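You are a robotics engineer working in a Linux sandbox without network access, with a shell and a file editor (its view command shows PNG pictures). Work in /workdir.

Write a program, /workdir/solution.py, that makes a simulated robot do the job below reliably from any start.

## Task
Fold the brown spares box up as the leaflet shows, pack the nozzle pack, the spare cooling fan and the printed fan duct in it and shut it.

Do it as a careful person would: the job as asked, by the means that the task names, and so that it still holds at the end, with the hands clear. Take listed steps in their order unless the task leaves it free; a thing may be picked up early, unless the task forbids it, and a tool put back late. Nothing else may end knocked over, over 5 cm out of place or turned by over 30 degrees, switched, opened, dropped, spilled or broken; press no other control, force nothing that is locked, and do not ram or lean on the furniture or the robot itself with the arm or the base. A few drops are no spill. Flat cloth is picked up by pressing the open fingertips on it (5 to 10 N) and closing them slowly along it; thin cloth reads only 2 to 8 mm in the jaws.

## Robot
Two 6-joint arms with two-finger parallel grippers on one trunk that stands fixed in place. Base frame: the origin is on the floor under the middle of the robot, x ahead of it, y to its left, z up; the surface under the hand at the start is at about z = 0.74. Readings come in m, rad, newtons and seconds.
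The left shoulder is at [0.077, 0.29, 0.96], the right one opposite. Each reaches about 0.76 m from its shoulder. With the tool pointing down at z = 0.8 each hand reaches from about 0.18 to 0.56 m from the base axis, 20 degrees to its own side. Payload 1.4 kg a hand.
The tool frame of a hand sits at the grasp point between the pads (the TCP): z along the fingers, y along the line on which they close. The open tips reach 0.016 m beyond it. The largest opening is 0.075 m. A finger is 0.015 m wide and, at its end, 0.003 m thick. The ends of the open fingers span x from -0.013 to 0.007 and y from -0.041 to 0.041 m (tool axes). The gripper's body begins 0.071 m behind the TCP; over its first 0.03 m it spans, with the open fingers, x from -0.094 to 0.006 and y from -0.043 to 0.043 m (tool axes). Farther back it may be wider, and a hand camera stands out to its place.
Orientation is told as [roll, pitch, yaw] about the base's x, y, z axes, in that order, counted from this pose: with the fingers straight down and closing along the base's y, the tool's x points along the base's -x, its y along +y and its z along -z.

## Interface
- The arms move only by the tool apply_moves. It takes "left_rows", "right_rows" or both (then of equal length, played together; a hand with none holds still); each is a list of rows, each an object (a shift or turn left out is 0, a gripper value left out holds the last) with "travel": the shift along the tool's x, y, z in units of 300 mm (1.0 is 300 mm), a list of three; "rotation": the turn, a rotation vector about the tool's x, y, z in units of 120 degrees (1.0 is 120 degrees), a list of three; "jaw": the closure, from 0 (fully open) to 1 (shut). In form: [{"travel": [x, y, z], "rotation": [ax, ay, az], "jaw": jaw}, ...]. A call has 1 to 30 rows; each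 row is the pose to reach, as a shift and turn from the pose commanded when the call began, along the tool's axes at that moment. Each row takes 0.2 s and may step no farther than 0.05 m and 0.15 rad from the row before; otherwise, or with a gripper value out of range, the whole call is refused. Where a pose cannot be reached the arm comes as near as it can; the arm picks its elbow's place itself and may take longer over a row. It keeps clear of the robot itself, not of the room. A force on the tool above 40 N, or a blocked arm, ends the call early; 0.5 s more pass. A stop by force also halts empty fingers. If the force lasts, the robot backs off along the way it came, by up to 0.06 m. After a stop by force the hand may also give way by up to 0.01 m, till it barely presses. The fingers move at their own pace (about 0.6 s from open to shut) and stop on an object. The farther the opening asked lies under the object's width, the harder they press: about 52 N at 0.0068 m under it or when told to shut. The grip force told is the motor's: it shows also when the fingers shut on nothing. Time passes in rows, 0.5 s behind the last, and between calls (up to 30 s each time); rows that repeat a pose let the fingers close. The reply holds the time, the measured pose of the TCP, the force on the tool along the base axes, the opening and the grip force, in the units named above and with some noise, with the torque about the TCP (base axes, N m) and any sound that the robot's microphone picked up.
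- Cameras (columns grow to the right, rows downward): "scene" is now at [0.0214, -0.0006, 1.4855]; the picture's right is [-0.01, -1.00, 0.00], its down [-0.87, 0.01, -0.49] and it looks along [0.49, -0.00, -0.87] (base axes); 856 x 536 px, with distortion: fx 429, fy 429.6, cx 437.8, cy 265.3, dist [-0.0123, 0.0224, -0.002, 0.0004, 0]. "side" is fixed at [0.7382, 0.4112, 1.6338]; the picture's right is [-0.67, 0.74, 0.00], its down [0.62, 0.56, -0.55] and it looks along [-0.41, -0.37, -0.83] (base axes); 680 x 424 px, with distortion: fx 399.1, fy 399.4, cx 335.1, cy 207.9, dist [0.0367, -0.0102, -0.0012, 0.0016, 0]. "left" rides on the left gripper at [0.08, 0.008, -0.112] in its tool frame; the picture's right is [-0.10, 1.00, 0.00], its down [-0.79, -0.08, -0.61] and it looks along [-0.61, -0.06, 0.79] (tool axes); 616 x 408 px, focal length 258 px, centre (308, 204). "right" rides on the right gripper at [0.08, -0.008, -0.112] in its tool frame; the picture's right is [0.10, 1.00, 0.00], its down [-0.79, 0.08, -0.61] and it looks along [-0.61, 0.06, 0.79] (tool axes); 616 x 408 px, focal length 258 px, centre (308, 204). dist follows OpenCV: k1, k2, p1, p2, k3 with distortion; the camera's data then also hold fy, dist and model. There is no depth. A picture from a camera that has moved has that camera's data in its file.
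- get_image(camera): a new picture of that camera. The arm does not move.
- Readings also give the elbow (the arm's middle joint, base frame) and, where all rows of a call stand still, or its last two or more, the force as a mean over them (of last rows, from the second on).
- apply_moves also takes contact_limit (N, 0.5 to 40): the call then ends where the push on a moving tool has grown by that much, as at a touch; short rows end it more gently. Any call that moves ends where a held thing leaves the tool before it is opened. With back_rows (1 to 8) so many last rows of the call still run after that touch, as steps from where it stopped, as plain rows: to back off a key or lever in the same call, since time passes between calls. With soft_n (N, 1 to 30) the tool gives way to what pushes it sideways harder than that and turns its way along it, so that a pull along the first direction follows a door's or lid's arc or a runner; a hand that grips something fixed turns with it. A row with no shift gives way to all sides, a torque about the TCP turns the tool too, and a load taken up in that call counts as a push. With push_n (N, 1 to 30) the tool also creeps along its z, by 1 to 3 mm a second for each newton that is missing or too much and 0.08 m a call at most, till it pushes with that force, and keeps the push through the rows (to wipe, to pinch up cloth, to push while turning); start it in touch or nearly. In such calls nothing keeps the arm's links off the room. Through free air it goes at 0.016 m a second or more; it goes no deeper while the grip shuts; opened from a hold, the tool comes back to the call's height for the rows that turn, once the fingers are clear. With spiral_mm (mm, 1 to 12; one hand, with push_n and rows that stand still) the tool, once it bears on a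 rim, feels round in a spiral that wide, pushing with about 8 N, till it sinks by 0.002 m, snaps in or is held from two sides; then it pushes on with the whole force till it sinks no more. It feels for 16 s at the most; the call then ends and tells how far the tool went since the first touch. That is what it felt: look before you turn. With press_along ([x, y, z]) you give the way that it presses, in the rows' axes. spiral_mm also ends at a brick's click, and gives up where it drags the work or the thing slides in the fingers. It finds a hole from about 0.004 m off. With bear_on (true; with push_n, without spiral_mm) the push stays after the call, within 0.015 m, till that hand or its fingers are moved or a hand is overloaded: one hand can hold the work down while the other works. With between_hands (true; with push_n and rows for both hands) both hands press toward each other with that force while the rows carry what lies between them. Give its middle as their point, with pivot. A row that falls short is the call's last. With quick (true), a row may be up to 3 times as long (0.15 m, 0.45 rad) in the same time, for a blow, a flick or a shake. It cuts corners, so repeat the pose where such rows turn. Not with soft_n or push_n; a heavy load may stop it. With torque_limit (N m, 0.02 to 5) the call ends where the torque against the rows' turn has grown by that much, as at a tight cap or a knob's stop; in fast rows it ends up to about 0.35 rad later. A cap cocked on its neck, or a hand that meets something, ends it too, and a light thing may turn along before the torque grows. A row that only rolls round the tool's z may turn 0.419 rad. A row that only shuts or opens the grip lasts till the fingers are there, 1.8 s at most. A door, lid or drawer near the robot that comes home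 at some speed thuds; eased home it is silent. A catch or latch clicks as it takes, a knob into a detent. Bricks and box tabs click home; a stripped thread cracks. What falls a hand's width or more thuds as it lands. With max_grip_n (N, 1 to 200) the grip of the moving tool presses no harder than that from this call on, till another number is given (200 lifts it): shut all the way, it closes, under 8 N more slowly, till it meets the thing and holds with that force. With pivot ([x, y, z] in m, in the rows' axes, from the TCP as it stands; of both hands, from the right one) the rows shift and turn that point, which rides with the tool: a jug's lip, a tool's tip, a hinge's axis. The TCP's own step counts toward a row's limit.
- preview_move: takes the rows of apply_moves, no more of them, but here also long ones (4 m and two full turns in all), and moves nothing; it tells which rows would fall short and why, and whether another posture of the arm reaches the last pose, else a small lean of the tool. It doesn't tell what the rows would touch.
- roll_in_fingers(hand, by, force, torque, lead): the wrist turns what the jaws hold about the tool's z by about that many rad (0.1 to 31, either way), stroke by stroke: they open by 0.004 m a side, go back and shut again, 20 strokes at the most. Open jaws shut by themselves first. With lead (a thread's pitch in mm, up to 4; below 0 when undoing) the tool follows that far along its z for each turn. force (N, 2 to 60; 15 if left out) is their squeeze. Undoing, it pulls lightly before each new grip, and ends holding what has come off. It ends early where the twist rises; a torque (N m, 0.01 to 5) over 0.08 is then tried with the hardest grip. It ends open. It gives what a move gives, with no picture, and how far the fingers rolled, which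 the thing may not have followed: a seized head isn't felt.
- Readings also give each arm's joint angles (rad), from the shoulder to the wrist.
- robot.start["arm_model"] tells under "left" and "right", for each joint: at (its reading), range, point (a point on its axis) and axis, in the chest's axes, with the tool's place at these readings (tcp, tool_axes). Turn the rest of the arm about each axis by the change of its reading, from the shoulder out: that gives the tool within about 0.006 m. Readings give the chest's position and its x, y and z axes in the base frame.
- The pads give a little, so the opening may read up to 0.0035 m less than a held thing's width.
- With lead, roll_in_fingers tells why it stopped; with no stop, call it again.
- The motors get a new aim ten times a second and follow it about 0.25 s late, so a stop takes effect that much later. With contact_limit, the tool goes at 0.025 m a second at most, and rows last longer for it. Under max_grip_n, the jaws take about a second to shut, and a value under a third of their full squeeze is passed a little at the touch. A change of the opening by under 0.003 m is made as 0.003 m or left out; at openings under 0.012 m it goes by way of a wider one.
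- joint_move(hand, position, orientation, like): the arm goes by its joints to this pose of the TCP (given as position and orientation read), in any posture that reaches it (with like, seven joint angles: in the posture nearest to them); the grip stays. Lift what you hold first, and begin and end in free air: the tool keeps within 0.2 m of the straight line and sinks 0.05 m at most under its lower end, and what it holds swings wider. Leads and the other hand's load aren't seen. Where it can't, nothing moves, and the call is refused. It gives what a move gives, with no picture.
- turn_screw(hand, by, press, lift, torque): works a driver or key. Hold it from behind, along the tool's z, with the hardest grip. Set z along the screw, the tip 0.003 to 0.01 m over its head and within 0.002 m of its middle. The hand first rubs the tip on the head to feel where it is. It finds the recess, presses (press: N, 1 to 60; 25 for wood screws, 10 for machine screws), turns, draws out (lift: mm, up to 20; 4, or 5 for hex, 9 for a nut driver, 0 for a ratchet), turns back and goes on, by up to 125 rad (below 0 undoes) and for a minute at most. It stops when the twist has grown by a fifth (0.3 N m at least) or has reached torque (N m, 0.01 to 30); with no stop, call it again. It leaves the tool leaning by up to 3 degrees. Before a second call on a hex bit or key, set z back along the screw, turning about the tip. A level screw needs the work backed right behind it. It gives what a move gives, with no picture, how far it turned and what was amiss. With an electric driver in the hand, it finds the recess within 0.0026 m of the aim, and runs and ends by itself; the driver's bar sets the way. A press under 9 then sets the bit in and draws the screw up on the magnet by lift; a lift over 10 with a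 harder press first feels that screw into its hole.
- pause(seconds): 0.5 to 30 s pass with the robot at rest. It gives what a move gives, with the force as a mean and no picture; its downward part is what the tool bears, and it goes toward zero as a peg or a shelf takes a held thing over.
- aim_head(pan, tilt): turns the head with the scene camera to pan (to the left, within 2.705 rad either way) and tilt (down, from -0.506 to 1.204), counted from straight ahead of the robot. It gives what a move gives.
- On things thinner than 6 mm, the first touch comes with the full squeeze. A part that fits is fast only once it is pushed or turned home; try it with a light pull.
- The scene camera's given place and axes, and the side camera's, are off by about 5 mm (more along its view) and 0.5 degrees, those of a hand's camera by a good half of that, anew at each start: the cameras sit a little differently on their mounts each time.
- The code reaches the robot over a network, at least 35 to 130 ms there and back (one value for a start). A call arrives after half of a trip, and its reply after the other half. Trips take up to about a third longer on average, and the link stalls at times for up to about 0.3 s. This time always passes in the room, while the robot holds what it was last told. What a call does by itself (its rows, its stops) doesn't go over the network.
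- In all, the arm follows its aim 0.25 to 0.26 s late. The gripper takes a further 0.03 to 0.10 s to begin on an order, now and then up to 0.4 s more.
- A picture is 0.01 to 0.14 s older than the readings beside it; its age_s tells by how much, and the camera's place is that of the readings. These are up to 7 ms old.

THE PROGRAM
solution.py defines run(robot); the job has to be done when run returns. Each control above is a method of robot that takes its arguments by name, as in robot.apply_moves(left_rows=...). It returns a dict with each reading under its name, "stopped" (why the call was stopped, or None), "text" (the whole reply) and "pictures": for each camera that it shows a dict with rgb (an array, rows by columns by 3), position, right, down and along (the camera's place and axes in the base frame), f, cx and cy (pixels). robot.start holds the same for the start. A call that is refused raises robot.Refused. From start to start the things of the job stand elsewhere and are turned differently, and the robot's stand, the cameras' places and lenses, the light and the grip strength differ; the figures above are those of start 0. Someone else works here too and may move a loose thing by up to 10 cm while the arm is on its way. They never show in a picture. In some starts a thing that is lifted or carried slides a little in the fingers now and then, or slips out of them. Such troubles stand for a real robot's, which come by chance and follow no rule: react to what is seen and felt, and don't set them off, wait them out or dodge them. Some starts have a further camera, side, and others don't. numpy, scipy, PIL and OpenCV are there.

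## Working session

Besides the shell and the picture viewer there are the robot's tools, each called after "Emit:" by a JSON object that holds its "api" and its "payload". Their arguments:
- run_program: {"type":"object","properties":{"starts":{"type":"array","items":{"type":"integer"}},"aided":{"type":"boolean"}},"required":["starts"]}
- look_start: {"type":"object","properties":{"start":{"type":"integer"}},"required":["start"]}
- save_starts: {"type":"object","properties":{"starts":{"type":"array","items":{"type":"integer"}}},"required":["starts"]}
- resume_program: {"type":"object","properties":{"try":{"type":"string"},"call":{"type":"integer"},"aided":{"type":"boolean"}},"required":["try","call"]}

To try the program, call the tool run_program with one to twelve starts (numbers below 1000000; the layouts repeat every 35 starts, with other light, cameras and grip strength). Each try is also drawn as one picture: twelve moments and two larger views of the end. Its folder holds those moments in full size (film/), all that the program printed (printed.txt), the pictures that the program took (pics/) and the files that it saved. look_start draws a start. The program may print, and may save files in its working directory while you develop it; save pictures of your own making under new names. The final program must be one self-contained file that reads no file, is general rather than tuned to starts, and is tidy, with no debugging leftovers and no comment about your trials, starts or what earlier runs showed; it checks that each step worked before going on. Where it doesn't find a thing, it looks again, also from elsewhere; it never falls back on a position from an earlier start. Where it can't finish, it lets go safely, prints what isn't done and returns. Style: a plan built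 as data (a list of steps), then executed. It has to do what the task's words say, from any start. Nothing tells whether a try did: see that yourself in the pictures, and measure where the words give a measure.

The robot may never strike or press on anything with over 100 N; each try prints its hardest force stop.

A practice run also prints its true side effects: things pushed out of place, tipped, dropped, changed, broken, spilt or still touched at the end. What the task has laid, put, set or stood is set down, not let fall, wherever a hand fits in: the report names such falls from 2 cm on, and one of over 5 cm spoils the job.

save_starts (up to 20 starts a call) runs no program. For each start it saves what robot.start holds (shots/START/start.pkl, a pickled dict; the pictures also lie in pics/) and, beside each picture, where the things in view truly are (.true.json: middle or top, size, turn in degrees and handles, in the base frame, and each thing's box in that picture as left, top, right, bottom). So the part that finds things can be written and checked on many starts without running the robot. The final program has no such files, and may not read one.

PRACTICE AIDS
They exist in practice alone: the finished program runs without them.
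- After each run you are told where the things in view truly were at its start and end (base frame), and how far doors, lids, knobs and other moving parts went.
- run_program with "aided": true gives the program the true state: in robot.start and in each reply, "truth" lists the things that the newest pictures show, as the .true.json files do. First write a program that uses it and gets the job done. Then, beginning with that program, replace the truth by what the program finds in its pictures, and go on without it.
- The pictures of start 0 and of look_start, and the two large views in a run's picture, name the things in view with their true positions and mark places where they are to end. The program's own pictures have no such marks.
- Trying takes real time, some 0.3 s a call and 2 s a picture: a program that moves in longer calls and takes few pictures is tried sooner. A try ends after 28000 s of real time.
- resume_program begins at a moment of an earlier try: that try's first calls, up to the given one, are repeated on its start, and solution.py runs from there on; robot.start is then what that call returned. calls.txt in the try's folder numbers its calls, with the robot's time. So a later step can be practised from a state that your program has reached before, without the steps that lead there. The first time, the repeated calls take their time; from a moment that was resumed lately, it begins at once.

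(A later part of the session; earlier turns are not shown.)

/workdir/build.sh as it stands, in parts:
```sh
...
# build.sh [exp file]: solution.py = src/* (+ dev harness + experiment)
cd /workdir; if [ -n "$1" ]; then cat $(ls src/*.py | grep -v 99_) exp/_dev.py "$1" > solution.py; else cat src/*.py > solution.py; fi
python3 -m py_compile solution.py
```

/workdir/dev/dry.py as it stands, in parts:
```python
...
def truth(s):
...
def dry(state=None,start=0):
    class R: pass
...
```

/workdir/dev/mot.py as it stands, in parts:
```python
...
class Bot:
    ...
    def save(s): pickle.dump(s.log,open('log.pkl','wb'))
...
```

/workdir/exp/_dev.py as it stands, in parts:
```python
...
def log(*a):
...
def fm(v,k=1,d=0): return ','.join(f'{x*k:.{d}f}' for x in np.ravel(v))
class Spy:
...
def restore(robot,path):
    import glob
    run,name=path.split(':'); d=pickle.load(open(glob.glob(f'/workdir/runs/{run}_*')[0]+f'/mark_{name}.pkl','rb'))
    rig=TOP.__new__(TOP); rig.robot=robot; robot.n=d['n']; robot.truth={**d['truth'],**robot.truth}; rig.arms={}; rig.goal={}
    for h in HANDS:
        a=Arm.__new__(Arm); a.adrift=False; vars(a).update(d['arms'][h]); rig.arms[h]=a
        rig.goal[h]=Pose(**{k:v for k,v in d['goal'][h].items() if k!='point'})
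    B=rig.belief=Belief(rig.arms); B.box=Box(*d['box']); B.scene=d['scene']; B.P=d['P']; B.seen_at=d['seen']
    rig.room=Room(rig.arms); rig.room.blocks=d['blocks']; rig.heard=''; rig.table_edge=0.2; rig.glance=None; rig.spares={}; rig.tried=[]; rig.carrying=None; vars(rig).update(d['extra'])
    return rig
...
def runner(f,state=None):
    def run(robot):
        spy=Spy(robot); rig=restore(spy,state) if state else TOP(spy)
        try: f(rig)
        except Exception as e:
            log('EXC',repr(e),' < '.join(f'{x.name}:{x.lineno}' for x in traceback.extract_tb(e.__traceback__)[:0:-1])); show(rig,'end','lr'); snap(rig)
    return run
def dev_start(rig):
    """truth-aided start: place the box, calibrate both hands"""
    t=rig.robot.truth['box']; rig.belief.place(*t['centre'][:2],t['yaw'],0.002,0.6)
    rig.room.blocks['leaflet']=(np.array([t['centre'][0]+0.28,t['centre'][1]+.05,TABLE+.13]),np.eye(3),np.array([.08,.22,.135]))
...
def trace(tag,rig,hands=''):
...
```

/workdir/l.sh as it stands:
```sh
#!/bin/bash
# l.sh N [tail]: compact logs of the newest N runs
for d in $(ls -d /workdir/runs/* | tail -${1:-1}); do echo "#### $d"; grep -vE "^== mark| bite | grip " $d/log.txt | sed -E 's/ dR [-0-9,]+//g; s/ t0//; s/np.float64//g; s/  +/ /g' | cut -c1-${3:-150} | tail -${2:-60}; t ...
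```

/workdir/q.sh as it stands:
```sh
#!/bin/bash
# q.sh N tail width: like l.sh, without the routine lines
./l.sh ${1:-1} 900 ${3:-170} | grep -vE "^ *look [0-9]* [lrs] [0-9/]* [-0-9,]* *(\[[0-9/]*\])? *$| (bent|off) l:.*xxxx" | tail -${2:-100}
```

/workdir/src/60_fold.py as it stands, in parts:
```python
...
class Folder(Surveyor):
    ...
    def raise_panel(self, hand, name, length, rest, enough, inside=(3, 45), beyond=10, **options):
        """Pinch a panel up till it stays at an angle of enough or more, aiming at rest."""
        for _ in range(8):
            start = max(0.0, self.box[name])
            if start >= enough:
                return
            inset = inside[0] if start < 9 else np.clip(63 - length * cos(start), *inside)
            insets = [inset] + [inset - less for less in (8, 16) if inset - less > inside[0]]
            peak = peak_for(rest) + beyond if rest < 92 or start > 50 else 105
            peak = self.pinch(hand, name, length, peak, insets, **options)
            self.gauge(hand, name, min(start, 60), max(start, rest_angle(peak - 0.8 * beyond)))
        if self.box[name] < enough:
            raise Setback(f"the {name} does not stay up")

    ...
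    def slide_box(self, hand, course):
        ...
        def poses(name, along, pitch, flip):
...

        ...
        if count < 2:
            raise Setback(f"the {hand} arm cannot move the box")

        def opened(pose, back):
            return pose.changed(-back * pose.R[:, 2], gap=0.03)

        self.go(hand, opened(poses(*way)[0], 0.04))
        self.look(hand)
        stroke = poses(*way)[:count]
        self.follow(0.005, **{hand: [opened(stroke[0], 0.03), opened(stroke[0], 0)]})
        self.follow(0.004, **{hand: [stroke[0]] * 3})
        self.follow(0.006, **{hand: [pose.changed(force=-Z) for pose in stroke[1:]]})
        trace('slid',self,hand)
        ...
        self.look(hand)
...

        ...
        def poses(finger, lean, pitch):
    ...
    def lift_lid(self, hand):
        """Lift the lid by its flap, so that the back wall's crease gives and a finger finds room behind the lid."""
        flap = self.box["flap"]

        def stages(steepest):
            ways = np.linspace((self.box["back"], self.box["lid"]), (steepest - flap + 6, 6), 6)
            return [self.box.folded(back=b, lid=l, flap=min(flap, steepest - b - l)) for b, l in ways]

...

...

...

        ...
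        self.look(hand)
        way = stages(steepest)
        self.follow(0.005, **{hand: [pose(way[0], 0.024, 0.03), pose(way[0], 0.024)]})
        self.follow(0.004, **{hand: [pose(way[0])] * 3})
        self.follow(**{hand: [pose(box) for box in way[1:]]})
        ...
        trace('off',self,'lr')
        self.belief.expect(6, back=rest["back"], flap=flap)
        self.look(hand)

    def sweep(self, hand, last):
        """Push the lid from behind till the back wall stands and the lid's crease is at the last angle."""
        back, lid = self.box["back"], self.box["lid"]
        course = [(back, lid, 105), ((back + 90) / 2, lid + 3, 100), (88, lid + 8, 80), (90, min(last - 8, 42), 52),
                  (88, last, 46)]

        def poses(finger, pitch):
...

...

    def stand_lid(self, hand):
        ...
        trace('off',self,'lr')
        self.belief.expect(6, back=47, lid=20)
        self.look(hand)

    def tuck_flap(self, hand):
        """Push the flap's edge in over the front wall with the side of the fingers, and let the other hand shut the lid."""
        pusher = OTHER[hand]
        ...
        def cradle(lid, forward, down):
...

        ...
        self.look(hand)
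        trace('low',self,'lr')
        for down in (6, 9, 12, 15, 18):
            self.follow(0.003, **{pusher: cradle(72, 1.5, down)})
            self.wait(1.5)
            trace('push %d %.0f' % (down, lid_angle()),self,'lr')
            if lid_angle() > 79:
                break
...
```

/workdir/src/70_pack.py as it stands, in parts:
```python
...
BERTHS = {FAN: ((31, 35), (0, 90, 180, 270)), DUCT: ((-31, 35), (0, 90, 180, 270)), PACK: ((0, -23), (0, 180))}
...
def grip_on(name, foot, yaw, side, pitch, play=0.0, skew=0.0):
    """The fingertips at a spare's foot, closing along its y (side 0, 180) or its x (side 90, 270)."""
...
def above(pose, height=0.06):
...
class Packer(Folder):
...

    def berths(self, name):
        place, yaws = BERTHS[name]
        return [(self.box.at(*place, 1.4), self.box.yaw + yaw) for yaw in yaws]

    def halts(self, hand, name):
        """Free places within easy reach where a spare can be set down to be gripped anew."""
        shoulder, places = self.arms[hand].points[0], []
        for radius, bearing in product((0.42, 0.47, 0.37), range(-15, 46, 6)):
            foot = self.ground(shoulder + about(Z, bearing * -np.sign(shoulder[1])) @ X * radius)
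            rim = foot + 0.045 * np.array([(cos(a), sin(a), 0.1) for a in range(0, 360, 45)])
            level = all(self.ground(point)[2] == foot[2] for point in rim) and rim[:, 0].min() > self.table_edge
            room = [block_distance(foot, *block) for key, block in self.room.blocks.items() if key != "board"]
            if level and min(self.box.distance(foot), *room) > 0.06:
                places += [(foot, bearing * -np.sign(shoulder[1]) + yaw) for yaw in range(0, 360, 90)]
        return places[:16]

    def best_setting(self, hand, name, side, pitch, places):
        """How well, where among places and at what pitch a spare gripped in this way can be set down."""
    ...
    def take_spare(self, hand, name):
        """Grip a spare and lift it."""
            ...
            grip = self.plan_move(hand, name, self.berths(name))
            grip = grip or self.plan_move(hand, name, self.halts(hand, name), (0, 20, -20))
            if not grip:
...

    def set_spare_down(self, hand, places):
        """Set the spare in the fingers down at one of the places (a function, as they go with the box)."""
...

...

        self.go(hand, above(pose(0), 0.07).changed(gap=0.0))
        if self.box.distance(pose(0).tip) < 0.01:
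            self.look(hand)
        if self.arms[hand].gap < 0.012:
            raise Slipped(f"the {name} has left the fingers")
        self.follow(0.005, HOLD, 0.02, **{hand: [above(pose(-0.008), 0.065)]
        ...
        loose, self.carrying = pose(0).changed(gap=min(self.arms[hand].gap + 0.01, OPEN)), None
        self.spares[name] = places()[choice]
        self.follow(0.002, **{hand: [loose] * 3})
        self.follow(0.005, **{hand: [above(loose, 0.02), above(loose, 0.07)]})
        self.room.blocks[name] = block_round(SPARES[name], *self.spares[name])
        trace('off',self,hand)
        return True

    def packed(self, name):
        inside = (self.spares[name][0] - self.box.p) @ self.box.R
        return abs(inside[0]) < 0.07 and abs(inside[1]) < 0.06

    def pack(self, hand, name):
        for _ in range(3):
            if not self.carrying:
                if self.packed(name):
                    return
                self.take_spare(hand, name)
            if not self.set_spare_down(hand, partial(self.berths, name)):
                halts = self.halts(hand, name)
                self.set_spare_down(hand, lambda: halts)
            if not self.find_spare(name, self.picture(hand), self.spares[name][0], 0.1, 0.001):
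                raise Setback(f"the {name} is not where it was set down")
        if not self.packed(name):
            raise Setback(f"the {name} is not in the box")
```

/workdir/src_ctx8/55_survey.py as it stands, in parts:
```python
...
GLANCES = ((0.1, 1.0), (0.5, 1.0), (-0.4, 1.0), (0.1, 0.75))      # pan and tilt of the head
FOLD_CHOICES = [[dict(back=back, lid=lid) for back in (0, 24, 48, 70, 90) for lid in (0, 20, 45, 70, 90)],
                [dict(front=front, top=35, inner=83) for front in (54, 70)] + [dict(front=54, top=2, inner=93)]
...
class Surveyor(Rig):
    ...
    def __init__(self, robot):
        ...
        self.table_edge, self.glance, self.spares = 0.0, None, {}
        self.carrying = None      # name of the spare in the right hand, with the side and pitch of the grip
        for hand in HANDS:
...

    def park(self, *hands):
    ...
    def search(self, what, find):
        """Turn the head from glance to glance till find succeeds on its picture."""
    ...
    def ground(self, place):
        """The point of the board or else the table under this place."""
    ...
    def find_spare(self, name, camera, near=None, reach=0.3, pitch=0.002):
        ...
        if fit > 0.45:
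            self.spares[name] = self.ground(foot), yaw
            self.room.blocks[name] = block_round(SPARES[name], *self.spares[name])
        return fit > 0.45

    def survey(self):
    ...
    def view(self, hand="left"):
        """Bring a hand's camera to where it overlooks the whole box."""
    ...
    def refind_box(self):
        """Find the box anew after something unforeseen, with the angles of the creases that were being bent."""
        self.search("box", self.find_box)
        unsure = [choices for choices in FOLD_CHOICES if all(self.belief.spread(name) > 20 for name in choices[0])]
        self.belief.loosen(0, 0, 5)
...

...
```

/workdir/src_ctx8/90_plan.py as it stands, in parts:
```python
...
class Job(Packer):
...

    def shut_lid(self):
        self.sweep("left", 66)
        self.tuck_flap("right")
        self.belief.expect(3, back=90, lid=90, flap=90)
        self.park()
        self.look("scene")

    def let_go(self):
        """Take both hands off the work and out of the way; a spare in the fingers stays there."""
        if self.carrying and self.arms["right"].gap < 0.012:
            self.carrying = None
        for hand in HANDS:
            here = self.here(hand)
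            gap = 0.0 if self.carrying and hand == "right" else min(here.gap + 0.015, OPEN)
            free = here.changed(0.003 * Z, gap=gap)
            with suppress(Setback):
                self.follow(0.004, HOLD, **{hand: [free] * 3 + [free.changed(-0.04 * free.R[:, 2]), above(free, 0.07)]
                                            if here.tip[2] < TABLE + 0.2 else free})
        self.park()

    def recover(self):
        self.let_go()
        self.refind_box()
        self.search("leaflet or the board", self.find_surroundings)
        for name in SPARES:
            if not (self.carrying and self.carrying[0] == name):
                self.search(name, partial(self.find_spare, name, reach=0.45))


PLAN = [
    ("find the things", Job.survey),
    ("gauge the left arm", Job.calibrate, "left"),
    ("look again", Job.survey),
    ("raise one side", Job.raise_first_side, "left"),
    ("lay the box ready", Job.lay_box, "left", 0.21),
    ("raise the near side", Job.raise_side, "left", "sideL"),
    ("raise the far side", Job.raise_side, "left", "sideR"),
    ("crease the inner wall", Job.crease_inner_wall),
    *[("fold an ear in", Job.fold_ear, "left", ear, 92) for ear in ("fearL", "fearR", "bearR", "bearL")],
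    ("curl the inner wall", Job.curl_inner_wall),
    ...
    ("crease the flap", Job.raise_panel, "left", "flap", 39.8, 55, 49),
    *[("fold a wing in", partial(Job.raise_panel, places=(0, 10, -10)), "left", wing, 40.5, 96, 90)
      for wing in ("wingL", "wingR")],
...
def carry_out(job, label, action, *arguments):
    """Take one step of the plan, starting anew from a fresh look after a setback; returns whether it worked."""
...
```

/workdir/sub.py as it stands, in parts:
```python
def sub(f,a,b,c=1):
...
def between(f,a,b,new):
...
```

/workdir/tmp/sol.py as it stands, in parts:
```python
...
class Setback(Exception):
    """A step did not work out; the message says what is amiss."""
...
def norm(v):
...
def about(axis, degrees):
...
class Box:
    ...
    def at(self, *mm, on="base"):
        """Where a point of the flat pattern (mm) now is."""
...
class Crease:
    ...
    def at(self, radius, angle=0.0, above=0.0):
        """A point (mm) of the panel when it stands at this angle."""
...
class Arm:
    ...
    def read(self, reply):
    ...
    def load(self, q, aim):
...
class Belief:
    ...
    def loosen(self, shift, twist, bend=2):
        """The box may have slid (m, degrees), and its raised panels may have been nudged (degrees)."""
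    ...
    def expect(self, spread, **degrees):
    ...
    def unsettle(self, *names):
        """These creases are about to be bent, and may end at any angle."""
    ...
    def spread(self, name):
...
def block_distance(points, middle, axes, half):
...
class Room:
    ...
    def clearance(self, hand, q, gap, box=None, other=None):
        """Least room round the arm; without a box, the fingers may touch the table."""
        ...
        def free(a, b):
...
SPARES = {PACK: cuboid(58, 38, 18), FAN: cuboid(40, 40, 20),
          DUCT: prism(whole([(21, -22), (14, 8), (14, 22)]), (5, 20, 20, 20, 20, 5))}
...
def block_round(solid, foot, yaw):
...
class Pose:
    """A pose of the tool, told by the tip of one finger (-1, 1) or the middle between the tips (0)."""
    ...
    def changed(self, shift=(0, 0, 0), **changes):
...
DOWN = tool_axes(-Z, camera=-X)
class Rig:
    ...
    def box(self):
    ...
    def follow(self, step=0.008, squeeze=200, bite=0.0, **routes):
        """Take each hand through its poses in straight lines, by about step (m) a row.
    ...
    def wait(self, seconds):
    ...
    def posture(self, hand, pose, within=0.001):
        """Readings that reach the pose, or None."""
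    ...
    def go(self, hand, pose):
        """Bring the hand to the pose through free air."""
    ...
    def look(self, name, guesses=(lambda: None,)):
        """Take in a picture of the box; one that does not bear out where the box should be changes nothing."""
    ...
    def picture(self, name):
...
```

Emit:
{"api": "resume_program", "payload": {"try": "065_start0", "call": 469, "aided": true}}

```text
start 0: the program ran to its end; ended at 1473 s after 77 calls; force stops 0; side effects: none; picture: runs/066_start0/film.png
truly, at the start (base frame, m): brown spares box middle [0.389, 0.134, 0.741], turned -5.0 degrees; nozzle pack middle [0.34, -0.228, 0.758], turned 111.0 degrees; brown spares box inside top [0.389, 0.136, 0.743], turned -5.0 degrees; spare cooling fan middle [0.499, -0.167, 0.759], turned 111.0 degrees; printed fan duct middle [0.42, -0.198, 0.759], turned 111.0 degrees; spares order board middle [0.424, -0.196, 0.744], turned 111.0 degrees; brown spares box left side middle [0.278, 0.144, 0.741], turned to -0.0 degrees (shut 90.0, open 0.0); brown spares box left front ear middle [0.27, 0.049, 0.741], turned to -0.0 degrees (shut 90.0, open 0.0); brown spares box left back ear middle [0.286, 0.237, 0.741], turned to 0.0 degrees (shut 90.0, open 0.0); brown spares box front wall middle [0.381, 0.041, 0.741], turned to -0.0 degrees (shut 90.0, open 0.0); brown spares box back wall middle [0.397, 0.228, 0.741], turned to -0.0 degrees (shut 90.0, open 0.0); brown spares box inner wall middle [0.376, -0.014, 0.741], turned to 0.0 degrees (shut 90.0, open 0.0); brown spares box wall top middle [0.379, 0.013, 0.741], turned to -0.0 degrees (shut 90.0, open 0.0); brown spares box left lid wing middle [0.305, 0.327, 0.741], turned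 to 0.0 degrees (shut 90.0, open 0.0); brown spares box right side middle [0.5, 0.125, 0.741], turned to -0.0 degrees (shut 90.0, open 0.0); brown spares box lid middle [0.404, 0.316, 0.741], turned to -0.0 degrees (shut 90.0, open 0.0)
truly, at the end (base frame, m): brown spares box middle [0.402, 0.121, 0.741], turned -2.0 degrees; nozzle pack middle [0.402, 0.1, 0.752], turned 178.0 degrees; brown spares box inside top [0.402, 0.123, 0.743], turned -2.0 degrees; spare cooling fan middle [0.436, 0.156, 0.753], turned 177.0 degrees; printed fan duct middle [0.372, 0.153, 0.753], turned 177.0 degrees; brown spares box left back ear middle [0.345, 0.189, 0.766], turned to 90.0 degrees (shut 90.0, open 0.0); brown spares box back wall middle [0.404, 0.191, 0.766], turned to 87.7 degrees (shut 90.0, open 0.0); spares order board middle [0.424, -0.195, 0.744], turned 111.0 degrees; brown spares box right back ear middle [0.463, 0.185, 0.766], turned to 89.9 degrees (shut 90.0, open 0.0); brown spares box left lid wing middle [0.324, 0.129, 0.769], turned to 103.0 degrees (shut 90.0, open 0.0); brown spares box lid middle [0.402, 0.128, 0.787], turned to 95.1 degrees (shut 90.0, open 0.0); brown spares box left side middle [0.316, 0.124, 0.766], turned to 89.8 degrees (shut 90.0, open 0.0); yellow towel middle [0.625, 0.639, 0.765], its own corners [[0.655, 0.739, 0.748], [0.555, 0.658, 0.741], [0.599, 0.518, 0.743], [0.674, 0.686, 0.755]], 20% lying open
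truly, parts that move: brown spares box left side turns from 90 (shut) to 0 (open) degrees: -0 at the start, -0 to 89.8 on the way, 89.8 at the end; brown spares box left front ear turns from 90 (shut) to 0 (open) degrees: -0 at the start, -0 to 90.5 on the way, 89.6 at the end; brown spares box left back ear turns from 90 (shut) to 0 (open) degrees: 0 at the start, 0 to 91.5 on the way, 90 at the end; brown spares box front wall turns from 90 (shut) to 0 (open) degrees: -0 at the start, -0 to 90.2 on the way, 89.4 at the end; brown spares box back wall turns from 90 (shut) to 0 (open) degrees: -0 at the start, -0 to 90.6 on the way, 87.7 at the end; brown spares box inner wall turns from 90 (shut) to 0 (open) degrees: 0 at the start, 0 to 95.3 on the way, 95.3 at the end; brown spares box wall top turns from 90 (shut) to 0 (open) degrees: -0 at the start, -0 to 84.4 on the way, 83.8 at the end; brown spares box left lid wing turns from 90 (shut) to 0 (open) degrees: 0 at the start, 0 to 103.2 on the way, 103 at the end
```

```bash
cd /workdir && ./q.sh 1 60
```

```text
#### /workdir/runs/066_start0
-- 24 pack the cooling fan @469
 move cooling fan 1.32,0.00,-30.00,0.00
 spare cooling fan 0.77 500,-170,749 24
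472 down r:100,-286,12 e -1,1,2 F -1,-1,2 g66/0 | box 2,1,-1 y-0 front=89 top=84 inner=95 flap=63 wingL=103 sideR=89 lid=17 sideL=89 wingR=103 bearR=90
473 shut r:102,-289,12 e 1,-1,1 F -1,-0,0 g40/15 | box 2,1,-1 y-0 
474 lifted r:90,-293,91 e -0,-0,-0 F 4,2,-2 g40/15 | box 2,1,-1 y-0 
477 set r:31,35,5 e -0,-0,3 F -10,-10,2 g40/15 | box 1,1,-1 y-0 back=48 bearL=91
479 off r:31,20,95 e -0,-1,-3 F -1,-0,-1 g50/0 | box 1,1,-1 y-0 
 spare cooling fan 0.71 442,156,740 84
-- 25 pack the fan duct @480
 move fan duct 1.37,270.00,-30.00,0.00
 spare fan duct 0.78 427,-196,749 112
483 down r:16,-322,12 e 0,-1,2 F -0,-1,3 g54/0 | box 1,1,-1 y-0 
484 shut r:16,-321,12 e -0,0,1 F -1,-0,-0 g32/11 | box 1,1,-1 y-0 
485 lifted r:4,-326,91 e -2,0,-1 F 1,0,-2 g32/12 | box 1,1,-1 y-0 
488 set r:-31,22,8 e 0,1,5 F 3,3,1 g32/11 | box 1,0,-1 y-0 
490 off r:-32,7,97 e -1,0,-2 F -1,0,-1 g42/0 | box 1,0,-1 y-0 
 spare fan duct 0.76 379,162,740 176
-- 26 pack the nozzle pack @491
 move nozzle pack 1.35,270.00,-15.00,0.00
 spare nozzle pack 0.84 344,-230,749 112
494 down r:-54,-353,10 e -1,-1,2 F -1,-0,4 g75/0 | box 1,0,-1 y-0 
495 shut r:-55,-353,9 e -2,-1,0 F 1,-1,1 g58/15 | box 1,0,-1 y-0 
496 lifted r:-59,-355,93 e -0,-1,0 F -0,0,-2 g58/15 | box 1,0,-1 y-0 
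499 set r:1,-24,4 e 1,-1,3 F -1,-1,1 g58/15 | box 1,0,-1 y-0 
501 off r:-0,-30,100 e -0,0,-0 F -1,-1,-1 g68/0 | box 0,0,-1 y-0 
 spare nozzle pack 0.84 407,105,740 0
-- 27 shut the lid @502
 sweep (-1, -15) 0.40495527315458757
 pin ((0, -63.5, 52.4), 0, -45, 0) 0.2600395691782229
505 pinned r:1,-63,53 e 1,1,0 F 1,0,12 g0/40 | box 0,0,-1 y-0 
507 swept l:-0,92,144 e -0,1,-1 F 1,1,0 g62/0 | r:1,-63,53 e 1,1,1 F 2,1,11 g0/41 | box 0,0,-1 y-0 lid=20 back=69
509 swept 0.0,-0.6,-0.1 l:0,43,123 e 0,1,-0 F 2,1,-0 g62/0 | r:1,-63,53 e 1,1,1 F 1,1,11 g0/40 | box 0,0,-1 y-0 lid=24 back=89
512 swept 0.1,-1.2,-2.1 l:1,35,90 e 1,-0,1 F -0,-0,3 g62/1 | r:1,-63,53 e 1,1,1 F 1,-0,11 g0/40 | box 0,0,-1 y-0 lid=43
514 swept 0.5,-2.0,-3.4 l:2,29,73 e 2,-1,2 F -1,0,5 g56/1 | r:1,-63,53 e 1,1,1 F 1,1,10 g0/40 | box 0,0,-1 y-0 lid=62
 paddle {'pitch': 0}
 tuck 64,64,90
523 flap -0.6,1.5,0.2 l:1,29,71 e 1,-2,2 F -1,1,4 g55/1 | r:1,-74,65 e 1,-2,-3 F -0,-2,-3 g0/41 | box -0,0,-1 y-0 flap=77 lid=64
528 flap -1.2,2.5,1.4 l:1,29,72 e 1,-1,3 F 2,4,4 g55/1 | r:1,-63,63 e 1,-2,-1 F 1,-3,-2 g0/40 | box 0,-1,-1 y-0 flap=99 lid=61
 look 533 r 145/239 1,0,-0 [0/0] flap=64/103
533 low l:1,30,71 e 1,-1,3 F 2,2,2 g55/0 | r:0,-57,59 e 0,2,2 F -5,-5,0 g0/40 | box -1,-1,-1 y-0 flap=103 lid=64
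535 push 6 63 l:1,29,71 e 1,0,6 F -1,2,9 g56/3 | r:1,-58,58 e 1,2,1 F 0,-2,0 g0/40 | box -1,-1,-1 y-1 
537 push 9 65 l:1,28,69 e 1,-1,5 F -1,1,11 g56/3 | r:0,-59,58 e 0,1,1 F 1,-1,0 g0/40 | box -1,-1,-1 y-1 
539 push 12 92 l:-6,33,49 e -6,4,-15 F 0,1,9 g56/2 | r:-3,-56,60 e -3,4,3 F 2,-0,-0 g0/40 | box -7,4,-1 y-0 flap=86 lid=94
540 out l:-7,32,49 e -7,5,-8 F -5,1,6 g56/1 | r:-1,-92,64 e -1,-0,-2 F 8,5,-1 g0/40 | box -7,4,-1 y-0 
541 home 92 l:-5,30,49 e -5,4,-2 F -0,2,8 g55/3 | r:-1,-92,63 e -1,-0,-3 F 2,1,-1 g0/40 | box -6,1,-1 y-0 
543 off l:-6,80,87 e -0,-0,-1 F 0,-1,-1 g75/0 | r:-1,-92,63 e -1,-0,-3 F 2,2,-1 g0/41 | box -6,0,-1 y-0 
ALL DONE
```

```bash
cd /workdir; rm -rf src_ctx8; cp -r src src_ctx8; python3 - <<'E'
from PIL import Image
im=Image.open('/workdir/runs/066_start0/film.png'); print(im.size); im.crop((0,600,1280,1000)).save('/workdir/tmp/a.png')
E
```

```text
(1280, 1000)
```

View /workdir/tmp/a.png

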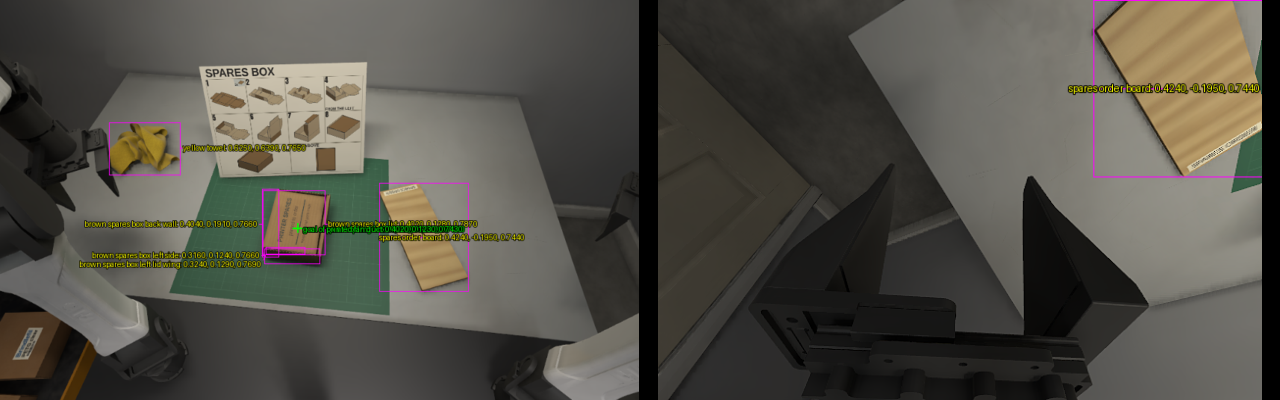

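```bash
cd /workdir && python3 - <<'E'
from sub import *
sub('60_fold.py','''            self.follow(0.003, **{pusher: cradle(72, 1.5, down)})
            self.wait(1.5)
''','''            self.follow(0.003, **{pusher: cradle(72, 1.5, down)})
            rubbing = self.goal[hand]
            self.follow(0.004, **{hand: [rubbing.changed(self.box.R[:, 0] * shift) for shift in (0.012, -0.012, 0)]})
''')
sub('60_fold.py','for down in (6, 9, 12, 15, 18):','for down in (5, 7, 9, 12, 15, 18):')
sub('60_fold.py','''        back, lid = self.box["back"], self.box["lid"]
        course = [(back, lid, 105), ((back + 90) / 2, lid + 3, 100), (88, lid + 8, 80), (90, min(last - 8, 42), 52),
                  (88, last, 46)]
''','''        back, lid = self.box["back"], min(self.box["lid"], last - 10)
        course = [(back, lid, 105), ((back + 90) / 2, lid + 3, 100), (88, lid + 8, 80),
                  (90, max(lid + 8, min(last - 8, 42)), 52), (88, last, 46)]
''')
sub('60_fold.py','''        stroke = poses(*way)
        self.follow(**{hand: stroke[:4]})
''','''        stroke = poses(*way)
        self.belief.unsettle("back", "lid")
        self.follow(**{hand: stroke[:4]})
''')
sub('60_fold.py','''        self.look(hand)
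        log('  tuck',fm([self.box["lid"],self.box["flap"],self.box['back']]))
''','''        with suppress(Setback):
            self.look(hand)
        log('  tuck',fm([self.box["lid"],self.box["flap"],self.box['back']]))
        self.belief.unsettle("back", "lid")
''')
sub('60_fold.py','''        self.look(hand)
        trace('low',self,'lr')
''','''        trace('low',self,'lr')
''')
sub('60_fold.py','''        way = stages(steepest)
''','''        way = stages(steepest)
        self.belief.unsettle("back", "lid")
''')
sub('60_fold.py','''        self.belief.expect(6, back=rest["back"], flap=flap)
        self.look(hand)
''','''        self.belief.expect(6, back=rest["back"], lid=0, flap=flap)
        self.look(hand)
        if self.box["back"] < 20:
            raise Setback("the lid does not stay lifted")
''')
sub('60_fold.py','''        flap = self.box["flap"]

        def stages''','''        flap = self.box["flap"]
        if self.box["back"] > 22:
            return

        def stages''')
sub('60_fold.py','''        self.belief.expect(6, back=47, lid=20)
        self.look(hand)
''','''        self.belief.expect(6, back=47, lid=20)
        self.look(hand)
        if self.box["back"] < 38:
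            raise Setback("the back wall does not stay up")
''')
sub('60_fold.py','''        for _ in range(8):
            start = max(0.0, self.box[name])
            if start >= enough:
                return
''','''        for _ in range(8):
            start = max(0.0, self.box[name])
            if start >= enough:
                return
            beyond += 6 * (start > enough - 12)
''')
between('90_plan.py','    def shut_lid','    def let_go','''    def shut_lid(self):
        if self.box["lid"] < 86:
            self.sweep("left", 66)
            self.tuck_flap("right")
        self.park("right")
        self.view()
        self.belief.loosen(0.008, 3)
        self.look("left", [partial(self.belief.expect, 4, **choice) for choice in LID_CHOICES])
        if self.box["lid"] < 86 or self.box["flap"] < 75:
            raise Setback("the lid is not shut")
        self.park()

''')
sub('55_survey.py','''FOLD_CHOICES = [[dict(back=back, lid=lid) for back in (0, 24, 48, 70, 90) for lid in (0, 20, 45, 70, 90)],''',
'''LID_CHOICES = [dict(back=88, lid=93, flap=87), dict(back=87, lid=83, flap=55), dict(back=85, lid=65, flap=60),
               *[dict(back=back, lid=lid, flap=60) for back in (50, 68, 85) for lid in (20, 45)],
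               *[dict(back=back, lid=0, flap=60) for back in (0, 16, 32, 48)]]
FOLD_CHOICES = [LID_CHOICES,''')
sub('55_survey.py','''all(self.belief.spread(name) > 20 for name in choices[0])''','''self.belief.spread(next(iter(choices[0]))) > 20''')
sub('90_plan.py','''partial(Job.raise_panel, places=(0, 10, -10)), "left", wing, 40.5, 96, 90)''','''partial(Job.raise_panel, beyond=3, places=(0, 10, -10)), "left", wing, 40.5, 95, 90)''')
between('90_plan.py','    def recover','PLAN = [','''    def recover(self):
        self.let_go()
        self.refind_box()
        self.search("leaflet or the board", self.find_surroundings)
        for name in SPARES:
            if name in self.stowed:
                self.note_spare(name, self.box.at(*self.stowed[name][0]), self.box.yaw + self.stowed[name][1])
            elif not (self.carrying and self.carrying[0] == name):
                self.search(name, partial(self.find_spare, name, reach=0.45))

    def give_up(self):
        with suppress(Setback, self.robot.Refused):
            if self.carrying:
                self.set_spare_down("right", partial(self.halts, "right"))
        with suppress(Setback, self.robot.Refused):
            self.let_go()


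''')
sub('55_survey.py','''            self.spares[name] = self.ground(foot), yaw
            self.room.blocks[name] = block_round(SPARES[name], *self.spares[name])
        return fit > 0.45
''','''            self.note_spare(name, self.ground(foot), yaw)
        return fit > 0.45

    def note_spare(self, name, foot, yaw):
        self.spares[name], self.room.blocks[name] = (foot, yaw), block_round(SPARES[name], foot, yaw)
''')
sub('55_survey.py','''        self.carrying = None ''','''        self.stowed = {}          # place (mm) and yaw in the box of each spare that is packed
        self.carrying = None ''')
sub('70_pack.py','def halts(self, hand, name):','def halts(self, hand):')
sub('70_pack.py','self.halts(hand, name), (0, 20, -20)','self.halts(hand), (0, 20, -20)')
sub('70_pack.py','''        self.spares[name] = places()[choice]
''','')
sub('70_pack.py','''        self.room.blocks[name] = block_round(SPARES[name], *self.spares[name])
''','''        self.note_spare(name, *places[choice])
''')
between('70_pack.py','    def set_spare_down','        self.go(hand, above(pose(0), 0.07)','''    def set_spare_down(self, hand, find_places):
        """Set the spare in the fingers down at one of the places that find_places gives, if the arm can."""
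        (name, side, pitch), places = self.carrying, find_places()
        worth, choice, pitch = self.best_setting(hand, name, side, pitch, places)
        if not worth:
            return False

        def pose(play):
            return grip_on(name, *places[choice], side, pitch, play)

''')
sub('70_pack.py','''            self.look(hand)
        if self.arms''','''            self.look(hand)
            places = find_places()
        if self.arms''')
between('70_pack.py','    def packed(self','','''    def packed(self, name):
        """Whether a spare lies in the box, clear of where the wings and the flap will be."""
        foot, yaw = self.spares[name]
        corners = (SPARES[name] @ about(Z, yaw).T + foot - self.box.p) @ self.box.R
        if abs(corners[:, 0]).max() < 0.076 and corners[:, 1].min() > -0.054 and corners[:, 1].max() < 0.072:
            self.stowed[name] = np.r_[(foot - self.box.p) @ self.box.R[:, :2] * 1000, 1.4], yaw - self.box.yaw
        return name in self.stowed

    def pack(self, hand, name):
        for _ in range(3):
            if not self.carrying:
                if self.packed(name):
                    return
                self.take_spare(hand, name)
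            if not any(self.set_spare_down(hand, places) for places in (partial(self.berths, name), partial(self.halts, hand))):
                raise Setback(f"the {hand} arm finds no place for the {name}")
            if not self.find_spare(name, self.picture(hand), self.spares[name][0], 0.1, 0.001):
                raise Setback(f"the {name} is not where it was set down")
        if not self.packed(name):
            raise Setback(f"the {name} is not in the box")


''')
between('70_pack.py','    def berths(self','    def halts','''    def berths(self, name):
        """Where in the box a spare is to lie: at its own place, or the nearest one that is free."""
        wanted, yaws = BERTHS[name]
        outline = SPARES[name][SPARES[name][:, 2] == 0] * 1000
        rim = np.vstack([outline, (outline + np.roll(outline, 1, 0)) / 2, [[0, 0, 0]]])

        def cost(place):
            points = np.array([self.box.at(*point) for point in rim + (*place, 8)])
            room = min([0.01] + [block_distance(points, *self.room.blocks[other]).min() for other in self.stowed])
            return norm(np.subtract(place, wanted)) / 1000 - 20 * room

        place = min([wanted, *product(range(-35, 36, 7), range(-23, 36, 6))], key=cost)
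        return [(self.box.at(*place, 1.4), self.box.yaw + yaw) for yaw in yaws]

''')
open('src/99_run.py','w').write('''def run(robot):
    job = Job(robot)
    for done, step in enumerate(PLAN):
        if not carry_out(job, *step):
            job.give_up()
            print("Not done: " + "; ".join(label for label, *_ in PLAN[done:]))
            return
    print("The box is folded, packed and shut.")
''')
s=open('exp/_dev.py').read().replace("rig.tried=[];","rig.tried=[]; rig.stowed={};").replace("d=pickle.load(open(glob.glob(f'/workdir/runs/{run}_*')[0]","d=pickle.load(open((glob.glob(f'/workdir/runs/{run}')+glob.glob(f'/workdir/runs/{run}_*'))[0]")
open('exp/_dev.py','w').write(s)
E
./build.sh exp/e8.py; python3 tmp/g2.py pack "(0,6,14,15,22,25,27)"; python3 - <<'E'
import sys; sys.path.insert(0,'/workdir/dev')
from dry import *
for s in (6,14,15,22,25,27):
    T=truth(s); print(s,[(k,T[k]['centre'][:2],T[k]['yaw'],round(float(norm(np.array(T[k]['centre'][:2])-(.06,-.3))),3)) for k in ('pack','duct','fan')])
E
```

```text
0 e0.19 |  fan 1.29,180,-45,0 | duct 1.37,270,-30,0 | pack 1.35,270,-15,0 2s
6 e0.34 |  fan FAIL the right arm does not reach the cooling fan | duct 1.29,180,-45,0 | pack 1.20,180,-30,0 1s
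14 e0.34 |  fan 1.29,90,-45,0 | duct 1.29,90,-45,0 | pack FAIL the right arm does not reach the nozzle pack 1s
15 e0.34 |  fan 1.25,270,-45,0 | duct 1.37,270,-30,0 | pack 1.32,270,-30,0 1s
22 e0.29 |  fan 1.29,180,-45,0 | duct 1.29,90,-45,0 | pack None ; 1.19,90,-45,20 2s
25 e0.29 |  fan 1.29,90,-45,0 | duct 1.29,90,-45,0 | pack 1.05,90,-45,0 1s
27 e0.29 |  fan 1.29,90,-45,0 | duct 1.32,180,-30,0 | pack 1.05,90,-45,0 1s
6 [('pack', [0.643, -0.327], 151.0, 0.584), ('duct', [0.684, -0.253], 151.0, 0.626), ('fan', [0.726, -0.178], 151.0, 0.677)]
14 [('pack', [0.726, -0.103], -86.0, 0.695), ('duct', [0.641, -0.109], -86.0, 0.612), ('fan', [0.556, -0.114], -86.0, 0.53)]
15 [('pack', [0.537, -0.115], 73.0, 0.512), ('duct', [0.618, -0.141], 73.0, 0.58), ('fan', [0.699, -0.166], 73.0, 0.653)]
22 [('pack', [0.7, -0.148], -119.0, 0.658), ('duct', [0.625, -0.108], -119.0, 0.597), ('fan', [0.551, -0.067], -119.0, 0.543)]
25 [('pack', [0.705, -0.222], -93.0, 0.65), ('duct', [0.62, -0.217], -93.0, 0.566), ('fan', [0.535, -0.211], -93.0, 0.483)]
27 [('pack', [0.676, -0.128], -105.0, 0.64), ('duct', [0.593, -0.107], -105.0, 0.567), ('fan', [0.511, -0.086], -105.0, 0.499)]
```

```bash
cd /workdir && python3 - <<'E'
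import sys; sys.path.insert(0,'/workdir/dev')
from dry import *
rig=dry(); rig.park(); arm=rig.arms['right']; print(arm.points[0],arm.points[1])
for off in (0,20,40):
  o=f'{off}: '
  for pitch in (-40,-45,-48,-51,-55):
    last=None
    for r in np.arange(.6,.76,.004):
        R=about(Z,10+off)@about(Y,pitch)@DOWN
        pose=Pose(np.array([.06,-.3,.758])+about(Z,10)@X*r,R,.06)
        q=rig.posture('right',pose)
        if q is None: break
        if q[2]>0.27: last=(r,q[2],rig.room.clearance('right',q,.06))
        far=r
    o+=f' p{pitch} r={last[0]:.3f} (max {far:.3f}) clr {last[2]*1e3:.0f} |' if last else ' - |'
  print(o)
E
```

```text
[ 0.06   -0.3001  0.9192] [ 0.0794 -0.2951  0.9601]
0:  p-40 r=0.664 (max 0.664) clr 43 | p-45 r=0.684 (max 0.684) clr 31 | p-48 r=0.696 (max 0.696) clr 23 | p-51 r=0.704 (max 0.708) clr 15 | p-55 r=0.716 (max 0.720) clr 5 |
20:  p-40 r=0.656 (max 0.656) clr 43 | p-45 r=0.676 (max 0.676) clr 31 | p-48 r=0.684 (max 0.688) clr 23 | p-51 r=0.696 (max 0.696) clr 15 | p-55 r=0.708 (max 0.708) clr 5 |
40:  p-40 r=0.632 (max 0.632) clr 43 | p-45 r=0.648 (max 0.648) clr 31 | p-48 r=0.656 (max 0.656) clr 23 | p-51 r=0.664 (max 0.664) clr 15 | p-55 r=0.676 (max 0.676) clr 5 |
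```

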